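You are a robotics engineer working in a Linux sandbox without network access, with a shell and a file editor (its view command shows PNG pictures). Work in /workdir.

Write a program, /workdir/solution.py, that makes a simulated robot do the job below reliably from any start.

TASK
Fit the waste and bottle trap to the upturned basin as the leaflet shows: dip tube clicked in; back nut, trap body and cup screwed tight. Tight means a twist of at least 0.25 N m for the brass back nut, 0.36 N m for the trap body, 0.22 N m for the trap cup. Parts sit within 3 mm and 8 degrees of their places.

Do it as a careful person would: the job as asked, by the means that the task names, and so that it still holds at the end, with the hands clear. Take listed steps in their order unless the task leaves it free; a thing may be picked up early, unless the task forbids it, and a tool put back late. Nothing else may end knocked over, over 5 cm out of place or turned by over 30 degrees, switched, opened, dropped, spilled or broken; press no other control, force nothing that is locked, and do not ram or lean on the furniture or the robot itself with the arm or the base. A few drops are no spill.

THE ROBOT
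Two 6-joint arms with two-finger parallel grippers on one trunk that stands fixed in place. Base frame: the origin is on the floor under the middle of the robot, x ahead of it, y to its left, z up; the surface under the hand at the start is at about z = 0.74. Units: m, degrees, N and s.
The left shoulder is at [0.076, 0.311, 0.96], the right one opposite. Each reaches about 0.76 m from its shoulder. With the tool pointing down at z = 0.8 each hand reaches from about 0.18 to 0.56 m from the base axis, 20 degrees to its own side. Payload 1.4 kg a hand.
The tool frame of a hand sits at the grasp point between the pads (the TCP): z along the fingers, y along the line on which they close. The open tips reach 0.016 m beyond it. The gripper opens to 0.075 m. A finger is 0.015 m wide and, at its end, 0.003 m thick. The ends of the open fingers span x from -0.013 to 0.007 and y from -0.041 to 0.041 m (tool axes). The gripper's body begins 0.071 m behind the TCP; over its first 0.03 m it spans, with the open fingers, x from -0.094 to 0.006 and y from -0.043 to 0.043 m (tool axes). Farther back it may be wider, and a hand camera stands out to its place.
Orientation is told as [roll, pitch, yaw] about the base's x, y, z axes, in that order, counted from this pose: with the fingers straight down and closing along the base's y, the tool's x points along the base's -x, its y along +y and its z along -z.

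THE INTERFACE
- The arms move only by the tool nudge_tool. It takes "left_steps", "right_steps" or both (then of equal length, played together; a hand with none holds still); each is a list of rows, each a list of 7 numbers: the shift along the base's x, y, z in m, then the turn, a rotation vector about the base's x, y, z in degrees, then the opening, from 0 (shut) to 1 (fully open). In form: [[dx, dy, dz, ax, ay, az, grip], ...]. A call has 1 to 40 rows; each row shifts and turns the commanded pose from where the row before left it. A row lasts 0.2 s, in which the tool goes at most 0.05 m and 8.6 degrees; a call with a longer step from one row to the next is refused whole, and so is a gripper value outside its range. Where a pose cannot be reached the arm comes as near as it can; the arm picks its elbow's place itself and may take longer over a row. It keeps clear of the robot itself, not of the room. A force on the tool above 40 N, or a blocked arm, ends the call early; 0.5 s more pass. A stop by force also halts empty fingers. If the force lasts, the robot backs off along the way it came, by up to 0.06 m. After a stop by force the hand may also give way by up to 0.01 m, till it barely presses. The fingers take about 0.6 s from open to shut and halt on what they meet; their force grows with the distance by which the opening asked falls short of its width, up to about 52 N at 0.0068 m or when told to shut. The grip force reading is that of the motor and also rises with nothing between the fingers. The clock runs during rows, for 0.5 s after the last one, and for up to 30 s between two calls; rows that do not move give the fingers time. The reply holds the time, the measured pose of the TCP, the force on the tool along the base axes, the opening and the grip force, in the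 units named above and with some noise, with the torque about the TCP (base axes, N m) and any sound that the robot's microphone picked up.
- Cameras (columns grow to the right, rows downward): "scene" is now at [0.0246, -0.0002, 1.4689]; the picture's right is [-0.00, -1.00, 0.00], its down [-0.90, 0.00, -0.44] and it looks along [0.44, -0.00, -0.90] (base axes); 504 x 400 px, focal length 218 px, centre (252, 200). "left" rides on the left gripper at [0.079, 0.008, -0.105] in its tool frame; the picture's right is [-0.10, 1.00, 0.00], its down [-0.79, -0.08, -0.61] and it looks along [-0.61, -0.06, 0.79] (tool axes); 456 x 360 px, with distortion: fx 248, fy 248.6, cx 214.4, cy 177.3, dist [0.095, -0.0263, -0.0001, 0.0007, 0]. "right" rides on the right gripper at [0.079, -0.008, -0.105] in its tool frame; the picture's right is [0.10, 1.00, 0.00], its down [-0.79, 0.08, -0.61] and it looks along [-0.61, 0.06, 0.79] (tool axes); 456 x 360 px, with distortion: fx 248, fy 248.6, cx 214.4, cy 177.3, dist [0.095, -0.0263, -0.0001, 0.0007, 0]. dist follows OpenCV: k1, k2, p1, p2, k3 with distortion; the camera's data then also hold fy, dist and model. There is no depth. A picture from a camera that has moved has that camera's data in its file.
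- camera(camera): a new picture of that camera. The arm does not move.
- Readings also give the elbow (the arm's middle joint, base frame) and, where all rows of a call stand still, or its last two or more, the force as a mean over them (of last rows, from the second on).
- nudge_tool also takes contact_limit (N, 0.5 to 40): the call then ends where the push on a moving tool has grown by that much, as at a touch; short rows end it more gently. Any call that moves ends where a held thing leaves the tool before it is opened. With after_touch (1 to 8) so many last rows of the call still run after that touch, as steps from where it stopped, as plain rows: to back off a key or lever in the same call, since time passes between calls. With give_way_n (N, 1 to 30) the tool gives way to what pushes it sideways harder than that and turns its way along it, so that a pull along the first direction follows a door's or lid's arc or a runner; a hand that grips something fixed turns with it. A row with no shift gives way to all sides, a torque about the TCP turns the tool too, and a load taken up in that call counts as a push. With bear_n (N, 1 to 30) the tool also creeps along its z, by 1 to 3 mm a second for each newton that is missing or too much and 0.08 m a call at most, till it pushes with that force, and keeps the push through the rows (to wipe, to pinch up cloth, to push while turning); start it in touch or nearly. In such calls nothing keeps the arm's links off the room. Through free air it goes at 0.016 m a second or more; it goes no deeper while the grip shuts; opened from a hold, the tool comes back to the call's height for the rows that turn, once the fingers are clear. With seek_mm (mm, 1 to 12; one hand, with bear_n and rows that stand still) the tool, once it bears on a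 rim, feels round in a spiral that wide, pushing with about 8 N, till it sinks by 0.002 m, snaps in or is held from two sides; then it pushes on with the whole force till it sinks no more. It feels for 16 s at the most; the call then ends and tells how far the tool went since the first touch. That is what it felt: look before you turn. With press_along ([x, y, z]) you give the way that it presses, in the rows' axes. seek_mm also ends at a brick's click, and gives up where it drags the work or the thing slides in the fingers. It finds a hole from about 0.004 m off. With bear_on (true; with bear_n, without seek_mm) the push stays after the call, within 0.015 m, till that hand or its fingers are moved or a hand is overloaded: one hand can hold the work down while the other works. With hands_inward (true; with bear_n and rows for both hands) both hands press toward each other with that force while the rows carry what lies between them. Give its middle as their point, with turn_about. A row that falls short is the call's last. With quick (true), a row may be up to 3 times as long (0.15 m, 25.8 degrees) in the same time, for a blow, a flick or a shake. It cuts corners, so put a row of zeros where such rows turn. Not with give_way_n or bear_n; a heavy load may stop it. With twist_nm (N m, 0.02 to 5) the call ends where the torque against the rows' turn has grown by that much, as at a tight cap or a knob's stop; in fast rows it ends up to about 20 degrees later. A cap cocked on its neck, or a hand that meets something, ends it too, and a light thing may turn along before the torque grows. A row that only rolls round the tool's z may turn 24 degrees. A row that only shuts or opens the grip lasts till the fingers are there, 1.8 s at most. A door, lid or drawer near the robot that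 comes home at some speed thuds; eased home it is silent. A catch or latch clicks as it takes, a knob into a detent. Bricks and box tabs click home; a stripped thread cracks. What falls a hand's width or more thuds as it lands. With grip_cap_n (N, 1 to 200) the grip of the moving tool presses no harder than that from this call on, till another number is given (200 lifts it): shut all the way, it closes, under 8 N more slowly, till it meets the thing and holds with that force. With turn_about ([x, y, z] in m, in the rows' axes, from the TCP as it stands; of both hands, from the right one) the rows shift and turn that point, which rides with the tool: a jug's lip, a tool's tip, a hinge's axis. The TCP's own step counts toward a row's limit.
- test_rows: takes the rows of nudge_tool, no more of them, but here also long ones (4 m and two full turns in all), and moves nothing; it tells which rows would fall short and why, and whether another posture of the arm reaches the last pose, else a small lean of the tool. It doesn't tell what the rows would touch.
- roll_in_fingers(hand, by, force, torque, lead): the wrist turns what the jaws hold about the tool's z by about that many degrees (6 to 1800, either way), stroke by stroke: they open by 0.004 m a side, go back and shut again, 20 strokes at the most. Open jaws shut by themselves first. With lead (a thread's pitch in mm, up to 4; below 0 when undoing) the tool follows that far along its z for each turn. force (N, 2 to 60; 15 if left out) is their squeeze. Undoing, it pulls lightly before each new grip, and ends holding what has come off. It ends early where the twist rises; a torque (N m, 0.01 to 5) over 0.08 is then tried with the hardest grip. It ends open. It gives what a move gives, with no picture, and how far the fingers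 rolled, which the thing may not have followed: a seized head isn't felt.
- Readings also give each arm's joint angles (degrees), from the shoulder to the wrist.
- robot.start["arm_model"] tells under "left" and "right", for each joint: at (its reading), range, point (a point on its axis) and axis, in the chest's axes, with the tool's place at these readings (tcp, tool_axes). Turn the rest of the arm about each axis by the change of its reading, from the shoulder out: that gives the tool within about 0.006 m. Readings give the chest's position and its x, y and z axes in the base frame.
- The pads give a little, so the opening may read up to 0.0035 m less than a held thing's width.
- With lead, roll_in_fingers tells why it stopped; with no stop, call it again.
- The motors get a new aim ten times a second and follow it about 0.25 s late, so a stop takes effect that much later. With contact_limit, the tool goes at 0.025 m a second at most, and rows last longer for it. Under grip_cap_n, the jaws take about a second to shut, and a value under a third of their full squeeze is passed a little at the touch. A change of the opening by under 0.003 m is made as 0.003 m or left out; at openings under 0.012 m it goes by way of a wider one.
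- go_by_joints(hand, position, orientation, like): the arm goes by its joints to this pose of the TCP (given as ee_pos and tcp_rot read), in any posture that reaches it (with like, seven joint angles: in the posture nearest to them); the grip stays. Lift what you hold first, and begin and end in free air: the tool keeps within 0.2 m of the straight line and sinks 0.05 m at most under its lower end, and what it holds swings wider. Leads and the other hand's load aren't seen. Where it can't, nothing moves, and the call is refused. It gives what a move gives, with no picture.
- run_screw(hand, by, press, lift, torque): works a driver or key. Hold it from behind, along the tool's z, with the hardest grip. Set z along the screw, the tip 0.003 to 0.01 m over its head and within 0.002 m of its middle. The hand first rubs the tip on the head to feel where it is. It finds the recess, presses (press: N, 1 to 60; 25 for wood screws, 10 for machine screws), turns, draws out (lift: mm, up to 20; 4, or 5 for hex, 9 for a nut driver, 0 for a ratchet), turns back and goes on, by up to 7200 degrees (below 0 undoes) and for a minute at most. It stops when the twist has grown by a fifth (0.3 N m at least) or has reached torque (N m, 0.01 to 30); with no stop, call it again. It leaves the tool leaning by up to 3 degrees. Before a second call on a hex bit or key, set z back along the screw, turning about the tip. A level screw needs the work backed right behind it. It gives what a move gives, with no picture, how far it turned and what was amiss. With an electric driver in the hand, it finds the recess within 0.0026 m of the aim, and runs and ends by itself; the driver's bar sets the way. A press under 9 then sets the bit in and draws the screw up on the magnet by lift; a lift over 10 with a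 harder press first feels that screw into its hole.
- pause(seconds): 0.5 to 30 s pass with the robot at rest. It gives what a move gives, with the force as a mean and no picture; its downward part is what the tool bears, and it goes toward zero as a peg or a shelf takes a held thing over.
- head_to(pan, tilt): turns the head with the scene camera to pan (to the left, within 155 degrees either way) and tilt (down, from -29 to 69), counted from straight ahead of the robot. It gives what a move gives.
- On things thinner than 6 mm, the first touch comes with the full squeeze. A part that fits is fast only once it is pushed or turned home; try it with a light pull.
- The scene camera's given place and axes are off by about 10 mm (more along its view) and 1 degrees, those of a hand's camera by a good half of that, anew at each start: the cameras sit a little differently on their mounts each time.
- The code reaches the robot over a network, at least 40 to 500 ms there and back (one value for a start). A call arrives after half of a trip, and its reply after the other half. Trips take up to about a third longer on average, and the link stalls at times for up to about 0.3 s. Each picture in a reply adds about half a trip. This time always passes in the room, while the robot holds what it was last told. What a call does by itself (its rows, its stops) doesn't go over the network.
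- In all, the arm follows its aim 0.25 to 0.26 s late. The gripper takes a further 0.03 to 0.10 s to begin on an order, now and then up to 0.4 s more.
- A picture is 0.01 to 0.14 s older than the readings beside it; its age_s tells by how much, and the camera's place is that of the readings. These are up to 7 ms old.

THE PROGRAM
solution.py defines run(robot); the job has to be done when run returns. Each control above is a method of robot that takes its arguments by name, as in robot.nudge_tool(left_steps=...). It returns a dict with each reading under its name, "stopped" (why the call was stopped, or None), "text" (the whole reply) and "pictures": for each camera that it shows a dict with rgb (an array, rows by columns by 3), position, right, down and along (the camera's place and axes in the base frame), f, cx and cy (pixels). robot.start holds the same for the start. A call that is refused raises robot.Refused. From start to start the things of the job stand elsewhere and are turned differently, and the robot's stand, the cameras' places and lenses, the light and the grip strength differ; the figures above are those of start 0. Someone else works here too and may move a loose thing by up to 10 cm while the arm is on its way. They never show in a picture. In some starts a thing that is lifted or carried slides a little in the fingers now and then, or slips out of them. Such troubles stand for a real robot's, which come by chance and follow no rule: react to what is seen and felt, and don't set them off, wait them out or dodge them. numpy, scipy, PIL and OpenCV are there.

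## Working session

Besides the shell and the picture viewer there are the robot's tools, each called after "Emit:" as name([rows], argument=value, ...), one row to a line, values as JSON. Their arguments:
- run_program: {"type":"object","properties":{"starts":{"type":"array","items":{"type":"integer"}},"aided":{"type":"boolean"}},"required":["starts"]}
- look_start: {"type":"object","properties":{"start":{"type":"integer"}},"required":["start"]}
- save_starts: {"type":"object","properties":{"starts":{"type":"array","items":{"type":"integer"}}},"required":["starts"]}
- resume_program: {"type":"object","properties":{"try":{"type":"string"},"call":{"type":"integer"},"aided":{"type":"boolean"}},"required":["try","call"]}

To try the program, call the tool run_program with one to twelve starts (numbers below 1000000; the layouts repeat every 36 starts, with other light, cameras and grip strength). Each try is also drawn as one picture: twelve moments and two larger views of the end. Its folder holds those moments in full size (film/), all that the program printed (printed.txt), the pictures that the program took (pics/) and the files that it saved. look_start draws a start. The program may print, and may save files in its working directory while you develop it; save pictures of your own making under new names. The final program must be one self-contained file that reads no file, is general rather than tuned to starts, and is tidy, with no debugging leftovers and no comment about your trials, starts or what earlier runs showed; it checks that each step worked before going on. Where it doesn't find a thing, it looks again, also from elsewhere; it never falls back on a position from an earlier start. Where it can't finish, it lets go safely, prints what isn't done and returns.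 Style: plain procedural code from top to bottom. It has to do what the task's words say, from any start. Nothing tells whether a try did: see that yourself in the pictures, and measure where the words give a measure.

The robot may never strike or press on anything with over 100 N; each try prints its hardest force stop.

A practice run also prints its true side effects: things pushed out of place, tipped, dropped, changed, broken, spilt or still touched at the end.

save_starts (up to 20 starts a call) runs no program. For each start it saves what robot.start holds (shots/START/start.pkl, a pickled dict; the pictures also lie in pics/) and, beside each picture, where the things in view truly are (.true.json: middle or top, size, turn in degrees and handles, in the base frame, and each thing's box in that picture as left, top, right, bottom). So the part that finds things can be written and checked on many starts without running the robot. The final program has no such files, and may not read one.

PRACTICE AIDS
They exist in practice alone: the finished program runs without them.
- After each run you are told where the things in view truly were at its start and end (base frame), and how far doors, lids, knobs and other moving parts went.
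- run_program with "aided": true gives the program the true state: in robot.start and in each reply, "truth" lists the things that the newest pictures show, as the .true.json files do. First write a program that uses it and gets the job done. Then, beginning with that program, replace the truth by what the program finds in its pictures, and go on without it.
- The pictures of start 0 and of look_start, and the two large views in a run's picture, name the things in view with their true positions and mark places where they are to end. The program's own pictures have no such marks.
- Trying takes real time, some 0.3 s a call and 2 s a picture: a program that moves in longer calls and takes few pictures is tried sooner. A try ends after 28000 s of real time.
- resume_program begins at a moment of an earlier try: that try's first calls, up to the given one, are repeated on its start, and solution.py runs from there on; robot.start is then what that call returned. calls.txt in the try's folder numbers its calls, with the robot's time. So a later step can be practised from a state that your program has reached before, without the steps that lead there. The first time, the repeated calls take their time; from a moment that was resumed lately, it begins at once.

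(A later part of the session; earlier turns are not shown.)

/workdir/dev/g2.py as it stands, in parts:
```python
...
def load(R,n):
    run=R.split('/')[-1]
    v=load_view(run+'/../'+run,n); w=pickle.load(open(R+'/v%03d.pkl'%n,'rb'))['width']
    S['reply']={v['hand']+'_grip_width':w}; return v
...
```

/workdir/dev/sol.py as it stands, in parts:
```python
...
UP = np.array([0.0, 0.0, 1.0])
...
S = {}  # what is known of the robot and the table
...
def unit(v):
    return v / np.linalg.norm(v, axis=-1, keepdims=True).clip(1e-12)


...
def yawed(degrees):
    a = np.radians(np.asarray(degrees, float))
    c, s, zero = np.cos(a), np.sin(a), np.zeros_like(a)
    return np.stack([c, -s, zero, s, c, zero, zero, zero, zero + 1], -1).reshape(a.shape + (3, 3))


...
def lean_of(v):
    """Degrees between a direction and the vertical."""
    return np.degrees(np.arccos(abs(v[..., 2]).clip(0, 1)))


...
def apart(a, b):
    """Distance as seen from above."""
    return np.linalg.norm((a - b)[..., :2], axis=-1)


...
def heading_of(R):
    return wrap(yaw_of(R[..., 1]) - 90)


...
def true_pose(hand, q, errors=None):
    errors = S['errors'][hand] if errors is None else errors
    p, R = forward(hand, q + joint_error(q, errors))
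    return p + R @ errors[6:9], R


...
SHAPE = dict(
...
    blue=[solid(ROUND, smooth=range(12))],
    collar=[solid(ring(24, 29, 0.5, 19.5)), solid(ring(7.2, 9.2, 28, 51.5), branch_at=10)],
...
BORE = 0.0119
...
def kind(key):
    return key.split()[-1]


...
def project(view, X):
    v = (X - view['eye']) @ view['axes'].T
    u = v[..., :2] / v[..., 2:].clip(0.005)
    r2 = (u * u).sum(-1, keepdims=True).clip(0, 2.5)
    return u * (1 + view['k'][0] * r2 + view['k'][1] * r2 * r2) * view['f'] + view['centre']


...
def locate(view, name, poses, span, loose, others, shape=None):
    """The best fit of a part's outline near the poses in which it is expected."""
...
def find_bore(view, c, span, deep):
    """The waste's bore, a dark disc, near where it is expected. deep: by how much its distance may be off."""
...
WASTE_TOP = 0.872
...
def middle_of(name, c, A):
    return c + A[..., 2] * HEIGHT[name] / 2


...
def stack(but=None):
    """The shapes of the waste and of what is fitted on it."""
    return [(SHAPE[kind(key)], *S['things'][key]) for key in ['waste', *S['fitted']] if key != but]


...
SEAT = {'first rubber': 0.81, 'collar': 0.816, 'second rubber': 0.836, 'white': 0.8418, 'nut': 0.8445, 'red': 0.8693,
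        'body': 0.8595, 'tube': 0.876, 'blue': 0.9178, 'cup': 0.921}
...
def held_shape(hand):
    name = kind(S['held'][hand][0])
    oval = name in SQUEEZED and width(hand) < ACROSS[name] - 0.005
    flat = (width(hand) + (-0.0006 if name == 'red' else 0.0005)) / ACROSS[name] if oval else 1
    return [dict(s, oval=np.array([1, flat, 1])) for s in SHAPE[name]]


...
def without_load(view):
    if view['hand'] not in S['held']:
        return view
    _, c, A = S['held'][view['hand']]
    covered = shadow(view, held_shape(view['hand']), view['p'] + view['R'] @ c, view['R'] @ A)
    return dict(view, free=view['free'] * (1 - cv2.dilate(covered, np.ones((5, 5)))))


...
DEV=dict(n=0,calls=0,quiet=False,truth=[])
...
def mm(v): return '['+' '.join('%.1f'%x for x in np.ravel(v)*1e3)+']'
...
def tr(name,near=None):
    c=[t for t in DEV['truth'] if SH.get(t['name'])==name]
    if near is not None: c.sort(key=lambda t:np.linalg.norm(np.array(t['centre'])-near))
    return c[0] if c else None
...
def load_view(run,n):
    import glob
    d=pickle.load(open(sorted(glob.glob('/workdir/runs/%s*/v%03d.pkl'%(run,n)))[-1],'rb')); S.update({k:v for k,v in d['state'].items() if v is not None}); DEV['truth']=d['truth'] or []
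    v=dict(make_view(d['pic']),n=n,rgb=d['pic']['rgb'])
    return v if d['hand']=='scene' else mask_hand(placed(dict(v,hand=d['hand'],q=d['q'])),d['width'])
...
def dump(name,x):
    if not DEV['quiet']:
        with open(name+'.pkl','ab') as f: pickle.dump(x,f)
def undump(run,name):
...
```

```bash
cd /workdir; sed -n '/^def refine/,/^def shadow/p' src/s2_vision.py | head -62; grep -n "^def \|^[A-Z_]* =" src/s2_vision.py | cut -d: -f2 | cut -c1-70 | tr '\n' ';'; sed -n '/^SHAPE/,/^$/p' src/s2_vision.py | head -30
```

```text
def refine(view, shape, c, A, loose, others=()):
    """Fit an outline to the picture's edges. loose: how far its place (m), turn (degrees) and distance (m) may be off."""
    c0, A0, along = c, A, np.r_[unit(c - view['eye']), 0, 0, 0] / loose[2]
    W = np.diag(1 / np.r_[np.broadcast_to(loose[0], 3), np.radians(np.broadcast_to(loose[1], 3))] ** 2)
    W += np.outer(along, along)
    for reach in (4, 3, 2, 1.5, 1.5):
        X, T, O = outline(shape, c, A, view['eye'], others)
        px, n = flatten(view, X, T, O)
        off, sure = find_edges(view, px, n, reach)
        J, worth = slopes(view, X, n, c), np.where(O.any(1), 1, 0.6)
        away, d = np.r_[c - c0, turn_of(A @ A0.T)], np.zeros(6)
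        for _ in range(6):
            w = sure * worth / (1 + ((off - J @ d) / (0.3 * reach)) ** 2) ** 2
            d = np.linalg.solve(J.T @ (J * w[:, None]) + W, J.T @ (w * off) - W @ away)
        c, A = c + d[:3], turn(d[3:]) @ A
    seen = worth * (sample(view['free'], px) > 0.99)
    match = (sure * worth * (abs(off - J @ d) < 0.8)).sum() / (seen.sum() + 3)
    fit = dict(c=c, A=A, shape=shape, match=match, seen=seen.sum())
    fit['dbg'] = px, w  # dev
    return fit


def shadow(view, shape, c, A):
def ring(inner, outer, foot, top);def solid(profile, branch_at=None, hexagon=False, smooth=(), oval=(1, ;ROUND = [(28.25 + 1.75 * np.sin(a), 2 - 1.75 * np.cos(a)) for a in (np;SHAPE = dict(;BORE = 0.0119;HEX_FROM = 0.0245  # radius beyond which the nut is six-sided;def kind(key);def hex_stretch(angle);def distance(shape, c, A, X);def solid_edges(s, eye);def outline(shape, c, A, eye, others=());def edge_maps(image);def make_view(picture);def project(view, X);def ray(view, px);def on_level(view, px, z);def sample(image, px, how=cv2.INTER_LINEAR);def flatten(view, X, T, O);def find_edges(view, px, n, reach);def middle_of_blur(view, px, n, off);def slopes(view, X, n, c);def refine(view, shape, c, A, loose, others=());def shadow(view, shape, c, A);def agreement(view, shape, c, A);def search(view, shape, poses, span, depths, cue, others);def locate(view, name, poses, span, loose, others, shape=None);def find_bore(view, c, span, deep);def off_table(view, area);FINGER = np.array([(-38.6, 0, -30.6), (-18.9, 0, 0), (-5.9, 0, 14.8), ;FINGER_ROOT = np.array([(14, 20, -70), (-20, 30, -70), (-60, 0, -55)]);PALM = np.array([(8, -90, -66), (8, 0, -66), (8, 90, -66), (8, 90, -12;def find_mount(hand, views);def placed(view);def mask_hand(view, opening);def look(hand);def learn(view, label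, point, level, trust, normal=None);SHAPE = dict(
    rubber=[solid(ring(23.8, 29.5, 0.5, 5.5))],
    white=[solid(ring(24.2, 29.4, 0.7, 2.3))],
    red=[solid(ring(14.8, 20, 0.7, 2.3))],
    blue=[solid(ROUND, smooth=range(12))],
    collar=[solid(ring(24, 29, 0.5, 19.5)), solid(ring(7.2, 9.2, 28, 51.5), branch_at=10)],
    nut=[solid(ring(23.7, 29.5, 0, 1.8)), solid(ring(23.7, 26.5, 1, 11), hexagon=True)],
    tube=[solid(ring(14.3, 16.1, 0.3, 79.7))],
    cup=[solid([(26.3, 0), (30.3, 0), (30.3, 37.9), (25.5, 46.5), (0, 46.5), (0, 43), (26.3, 43)])],
    body=[solid([(21.5, 0), (27.2, 0), (27.2, 15.2), (24.1, 15.2), (24.1, 18.7), (29.45, 22.8), (29.45, 58.2),
                 (26.3, 58.2), (26.3, 70.8), (22.4, 70.8)]),
          solid([(14.2, 26), (16.8, 26), (16.8, 40.2), (17.7, 40.2), (17.7, 58.7), (14.2, 58.7)], branch_at=39.5)],
    waste=[solid([(12, -62), (22.4, -62), (22.4, -16), (19.6, -15.5), (19.6, -2.7), (14, -2.7), (14, 0), (12, 0)])],
    basin=[solid([(0, -132), (132, -132), (132, -130), (124, -130), (120, -112), (110, -90), (95, -76), (70, -67),
                  (40, -63), (0, -62)], smooth=range(4, 9))])
SHAPE['trap'] = SHAPE['body'] + [solid(ring(14.3, 16.1, 17, 96.2))]
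BORE = 0.0119
HEX_FROM = 0.0245  # radius beyond which the nut is six-sided
```

```bash
cd /workdir/dev; cat > h3.py <<'E'
from sol import *
import glob,re,pickle
DEV['quiet']=True
rows=[]
for run in sorted(glob.glob('/workdir/runs/06[0-9]_*')+glob.glob('/workdir/runs/07*')):
    r=run.split('/')[-1]
    if not os.path.exists(run+'/fits.pkl'): continue
    F={}
    for f in undump(r,'fits'): F.setdefault(f[0],[]).append(f)
    P={}
    for fn in sorted(glob.glob(run+'/v*.pkl')):
        d=pickle.load(open(fn,'rb')); n=int(fn[-7:-4]); P[n]=d
    for n,d in P.items():
        st=d['state']; h=d['hand']
        if not d['truth'] or h not in (st['held'] or {}) or n+1 not in P or 'body' in st['fitted']: continue
        key=st['held'][h][0]; name=kind(key); d1=P[n+1]
        if d1['hand']!=h or not any(f[1] in('bore','nut') and f[1]!=name for f in F.get(n,[])): continue
        try: v=load_view(r,n)
        except Exception as e: continue
        if len(S['errors'][h])<13: continue
        ax=S['things']['waste'][0]; hp=v['p']+v['R']@st['held'][h][1]
        p1,R1=true_pose(h,d1['q']); hp1=p1+R1@st['held'][h][1]
        if hp[2]-ax[2]<0.018 or apart(hp1,ax)>0.012 or hp1[2]-ax[2]>0.016 : continue
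        hf=[f for f in F.get(n+1,[]) if f[1]==name]
        if not hf: continue
        hf=max(hf,key=lambda f:f[4]); H=p1+R1@middle_of(name,hf[2],hf[3])
        DEV['truth']=d1['truth']; t=tr(name,H); b=tr('basin')
        if t is None or b is None: continue
        T=np.array(t['centre'])-yawed(t['yaw'])[:,0]*dict(collar=0.0115,body=0.0145).get(name,0)-np.array(b['centre'])*[1,1,0]-UP*WASTE_TOP
        want=H-T   # waste top as it should have been estimated
        S['reply']={h+'_grip_width':d['width']}; vw=without_load(v); Y=yawed(heading_of(R1))
        out={}
        fb=find_bore(vw,ax,0.025,0.02)
        along=unit(fb['c']-v['eye']); c=fb['c']-along*np.linalg.norm(fb['c']-v['eye'])**2/(v['f'][0]*BORE)*S['errors'][h][12]
        out['bore']=(c,fb['whole'])
        if 'nut' in st['fitted']:
            c,A=S['things']['nut']; others=[(SHAPE[kind(k)],*S['things'][k]) for k in ['waste',*S['fitted']] if k!='nut']
            f=locate(vw,'nut',[(c,A)],0.025,(0.015,[1.5,1.5,5],0.006),others); out['nut']=(f['c']+UP*(WASTE_TOP-SEAT['nut']),f['match'])
        used=P[n+1]['state']['things']['waste'][0]; p2,R2=true_pose(h,d1['q'],P[n+1]['state']['errors'][h]); out['used']=(used+(p1+R1@hf[2])-(p2+R2@hf[2]),1)
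        rows.append((r,n,name,lean_of(R1[:,2]),{k:((c-want)@Y,m) for k,(c,m) in out.items()}))
pickle.dump(rows,open('h3.pkl','wb'))
for r,n,name,tl,o in rows:
    if name in('red','body'): print(r[:11],n,name,'%.0f'%tl,*['%s %s %.2f'%(k,mm(e),m) for k,(e,m) in o.items()])
for names in (('rubber','white','collar','nut'),('red','body')):
  for k in('bore','nut','used'):
    E=np.array([o[k][0] for r,n,name,tl,o in rows if k in o and o[k][1]>0.4 and name in names])
    if len(E): print(names,k,len(E),'med',mm(np.median(E,0)),'rms',mm(np.sqrt((E.clip(-.006,.006)**2).mean(0))))
E
timeout 550 python3 h3.py | cut -c1-150 | tail -40
```

```text
069_start3 94 red 31 bore [-5.8 0.1 0.8] 1.00 nut [-6.4 -0.1 1.9] 0.69 used [-6.0 -0.1 1.5] 1.00
069_start3 114 body 20 bore [2.6 0.7 -6.0] 0.94 nut [0.7 0.7 -1.8] 0.64 used [1.3 1.1 -3.0] 1.00
072_start2 98 body 25 bore [2.9 2.1 -3.8] 1.00 nut [-0.2 1.1 1.3] 0.56 used [1.3 2.0 -1.0] 1.00
072_start4 152 red 44 bore [-6.8 -1.9 -4.0] 1.00 nut [-6.9 -1.9 -3.4] 0.56 used [-7.0 -1.9 -3.3] 1.00
072_start4 168 body 40 bore [-3.8 -0.3 -1.9] 0.58 nut [-0.1 0.1 -4.2] 0.48 used [-3.5 -1.2 -1.3] 1.00
('rubber', 'white', 'collar', 'nut') bore 37 med [-0.4 -0.1 -1.3] rms [2.4 2.6 2.9]
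('rubber', 'white', 'collar', 'nut') used 37 med [-0.1 -0.3 -1.9] rms [2.1 2.5 2.7]
('red', 'body') bore 5 med [-3.8 0.1 -3.8] rms [4.4 1.3 3.8]
('red', 'body') nut 5 med [-0.2 0.1 -1.8] rms [3.8 1.0 2.7]
('red', 'body') used 5 med [-3.5 -0.1 -1.3] rms [4.2 1.4 2.2]
```

```bash
cd /workdir/dev; python3 - <<'E'
import pickle,numpy as np
for r,n,name,tl,o in pickle.load(open('h3.pkl','rb')):
    if name not in('red','body'): print(r[:3]+r[9:],n,name[:3],'%.0f'%tl,np.round(o['used'][0]*1e3,1),'%.1f'%o['bore'][1],end=' | ')
E
```

```text
0693 18 rub 14 [ 2.   2.9 -2.3] 0.8 | 0693 22 rub 19 [-0.1 -2.8 -2.4] 1.0 | 0693 27 rub 23 [-1.4 -2.2 -3.1] 1.0 | 0693 38 col 14 [ 0.6  2.6 -1.8] 0.8 | 0693 47 rub 18 [-0.7  0.4 -1.8] 0.7 | 0693 56 whi 14 [ 0.8  2.1 -2.9] 0.9 | 0695 20 rub 27 [-0.1 -0.9 -1.3] 0.9 | 0695 29 col 24 [ 2.5 -0.2 -4.3] 0.9 | 0695 37 col 24 [ 2.4 -0.3 -3.5] 0.9 | 0695 46 rub 26 [  8.9  -3.  -18.4] 0.9 | 0695 53 whi 23 [ 0.4 -1.7 -3.9] 0.9 | 0695 68 nut 34 [-0.6 -0.4 -0.8] 0.8 | 0720 20 rub 15 [ 1.   0.8 -0.6] 1.0 | 0720 29 col 18 [-2.2  3.9 -0.4] 1.0 | 0720 38 rub 14 [ 0.9  1.8 -0.4] 1.0 | 0720 47 whi 15 [-0.8  0.3  0.5] 1.0 | 0722 18 rub 24 [-0.2 -0.3 -1.2] 0.9 | 0722 27 col 54 [ 1.7  4.6 -1.6] 0.7 | 0722 31 col 54 [ 0.5  1.2 -2.8] 0.6 | 0722 35 col 54 [ 0.9  1.  -2. ] 0.6 | 0722 53 whi 24 [-0.1 -0.5 -1.4] 1.0 | 0722 62 nut 19 [-1.5 -1.  -2.1] 0.8 | 0724 19 rub 41 [-1.  -2.5 -3.4] 0.9 | 0724 28 rub 55 [-17.4  -7.6  -9.7] 1.0 | 0724 33 rub 55 [-31.6  -6.8 -10.2] 1.0 | 0724 42 rub 36 [-2.5 -3.6 -2.9] 0.9 | 0724 47 rub 36 [-0.3  0.6 -3.6] 1.0 | 0724 52 rub 33 [-2.6 -0.  -1.5] 0.9 | 0724 57 rub 41 [-1.1 -3.5 -0.2] 1.0 | 0724 66 col 36 [-0.3 -0.4 -3.5] 1.0 | 0724 80 rub 35 [-0.9 -0.7 -2.6] 1.0 | 0724 93 whi 35 [-0.5 -0.5 -1.9] 1.0 | 0726 22 rub 14 [ 1.  -0.7  0.1] 0.6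 | 0726 33 col 13 [ 2.7  3.5 -0.7] 0.7 | 0726 43 rub 14 [1.5 2.9 0.8] 0.6 | 0726 49 rub 3 [-1.1  2.1  0.8] 0.8 | 0726 58 whi 14 [0.5 2.9 0.7] 1.0 | 
```

```bash
cd /workdir/dev; cat > h4.py <<'E'
from sol import *
import glob,re,pickle
DEV['quiet']=True
cases=[]
for run in sorted(glob.glob('/workdir/runs/06[0-9]_*')+glob.glob('/workdir/runs/07*')):
    r=run.split('/')[-1]
    if not os.path.exists(run+'/fits.pkl'): continue
    F={}
    for f in undump(r,'fits'): F.setdefault(f[0],[]).append(f)
    for fn in sorted(glob.glob(run+'/v*.pkl')):
        d=pickle.load(open(fn,'rb')); n=int(fn[-7:-4]); st=d['state']; h=d['hand']
        if not d['truth'] or h not in (st['held'] or {}) or 'body' in st['fitted'] or len(st['errors'][h])<13: continue
        key=st['held'][h][0]; name=kind(key); p,R=true_pose(h,d['q'],st['errors'][h]); ax=st['things']['waste'][0]; hp=p+R@st['held'][h][1]
        if apart(hp,ax)>0.012 or not 0<hp[2]-ax[2]<0.016: continue
        cases.append((r,n))
pickle.dump(cases,open('h4.pkl','wb')); print(len(cases))
E
python3 h4.py; cat > h5.py <<'E'
from sol import *
import pickle,sys
DEV['quiet']=True; rows=[]; ims=[]
for r,n in pickle.load(open('h4.pkl','rb')):
    v=load_view(r,n); h=v['hand']; d=pickle.load(open('/workdir/runs/%s/v%03d.pkl'%(r,n),'rb')); S['reply']={h+'_grip_width':d['width']}
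    key,c,A=S['held'][h]; name=kind(key); p,R=v['p'],v['R']; ax=S['things']['waste'][0]
    own=dict(v,eye=(v['eye']-p)@R,axes=v['axes']@R); others=[(sh,(c1-p)@R,R.T@A1) for sh,c1,A1 in stack()]
    f=locate(own,name,[(c,A)],0.006,([0.004,0.0008,0.004],[1.5,5,3],0.0007),others,held_shape(h))
    if f['match']<0.4 or abs(f['c'][1]-c[1])>0.004: continue
    S['held'][h]=key,f['c'],f['A']; H=p+R@middle_of(name,f['c'],f['A']); t=tr(name,H); b=tr('basin')
    if t is None or b is None or t['tilt']>10: continue
    T=np.array(t['centre'])-yawed(t['yaw'])[:,0]*dict(collar=0.0115,body=0.0145).get(name,0)-np.array(b['centre'])*[1,1,0]-UP*WASTE_TOP
    want=H-T; Y=yawed(heading_of(R)); vw=without_load(v); out={'before':(ax,1)}
    if np.linalg.norm(want-ax)>0.012: continue
    fb=find_bore(vw,ax,0.007,0.00005); out['bore']=(fb['c'],fb['match'])
    oth=[(SHAPE[kind(k)],*S['things'][k]) for k in S['fitted']]
    fw=locate(vw,'waste',[(ax,np.eye(3))],0.007,([0.005,0.005,0.0015],0.7,0.0007),oth); out['line']=(fw['c'],fw['match'])
    if 'nut' in S['fitted']:
        c,A=S['things']['nut']; others=[(SHAPE[kind(k)],*S['things'][k]) for k in ['waste',*S['fitted']] if k!='nut']
        fn=locate(vw,'nut',[(c,A)],0.007,(0.015,[1.5,1.5,5],0.0007),others); out['nut']=(fn['c']+UP*(WASTE_TOP-SEAT['nut']),fn['match'])
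    rows.append((r,n,name,lean_of(R[:,2]),{k:((c-want)@Y,m) for k,(c,m) in out.items()},fw['seen']))
    im=cv2.resize(v['rgb'][:,:,::-1],None,fx=2,fy=2,interpolation=cv2.INTER_CUBIC); px,w=fw['dbg']
    for q,u in zip(px,w): cv2.circle(im,tuple(np.round((q+.5)*2-.5).astype(int)),1,(0,255,0) if u>.25 else (0,0,255),-1)
    x,y=(project(v,ax-UP*0.012)*2).astype(int); im=cv2.copyMakeBorder(im,110,110,110,110,0)[y:y+220,x:x+220][::-1,::-1].copy()
    cv2.putText(im,'%s %d %.2f'%(r[:3]+r[9:],n,fw['match']),(2,12),0,.45,(0,255,255)); cv2.putText(im,mm(rows[-1][4]['line'][0]),(2,215),0,.45,(0,255,255)); ims.append(im)
pickle.dump((rows,ims),open('h5.pkl','wb'))
for names in (('rubber','white'),('collar',),('nut',),('red',),('body',)):
  for k in('before','bore','line','nut'):
    E=np.array([o[k][0] for r,n,name,tl,o,_ in rows if k in o and o[k][1]>(0.45 if k=='bore' else 0.25) and name in names])
    if len(E): print(names[0],k,len(E),'med',mm(np.median(E,0)),'rms',mm(np.sqrt((E.clip(-.006,.006)**2).mean(0))))
sel=ims[::max(1,len(ims)//18)][:18]; cv2.imwrite('z.png',np.vstack([np.hstack(sel[i:i+6]) for i in range(0,len(sel)-5,6)]))
E
timeout 570 python3 h5.py
```

```text
163
rubber before 76 med [-0.1 -0.3 -0.8] rms [1.7 1.7 2.1]
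rubber bore 70 med [0.4 -0.2 -0.1] rms [2.4 0.6 2.1]
rubber line 75 med [0.0 -0.3 -0.5] rms [1.6 0.6 1.7]
collar before 27 med [0.9 1.2 -2.1] rms [1.8 2.3 2.5]
collar bore 12 med [0.9 0.0 -1.3] rms [1.9 0.5 1.6]
collar line 26 med [1.3 0.1 -1.8] rms [2.2 1.9 2.8]
nut before 13 med [0.6 -0.4 -1.3] rms [1.1 2.0 1.6]
nut bore 13 med [0.4 -0.4 -0.6] rms [1.2 1.0 1.3]
nut line 13 med [0.4 0.0 -0.7] rms [1.5 0.7 1.2]
red before 12 med [-0.7 -0.8 -1.2] rms [4.0 1.6 3.1]
red bore 9 med [-0.3 0.3 0.1] rms [3.6 0.7 2.4]
red line 12 med [-0.6 0.1 -0.2] rms [4.0 0.6 3.0]
red nut 12 med [-0.6 0.4 0.3] rms [3.8 0.5 2.9]
body before 21 med [-1.9 0.7 -1.3] rms [2.3 1.7 1.8]
body line 18 med [-1.6 -0.2 -1.4] rms [2.3 0.8 1.9]
body nut 21 med [0.4 0.0 -0.0] rms [1.5 0.7 2.0]
```

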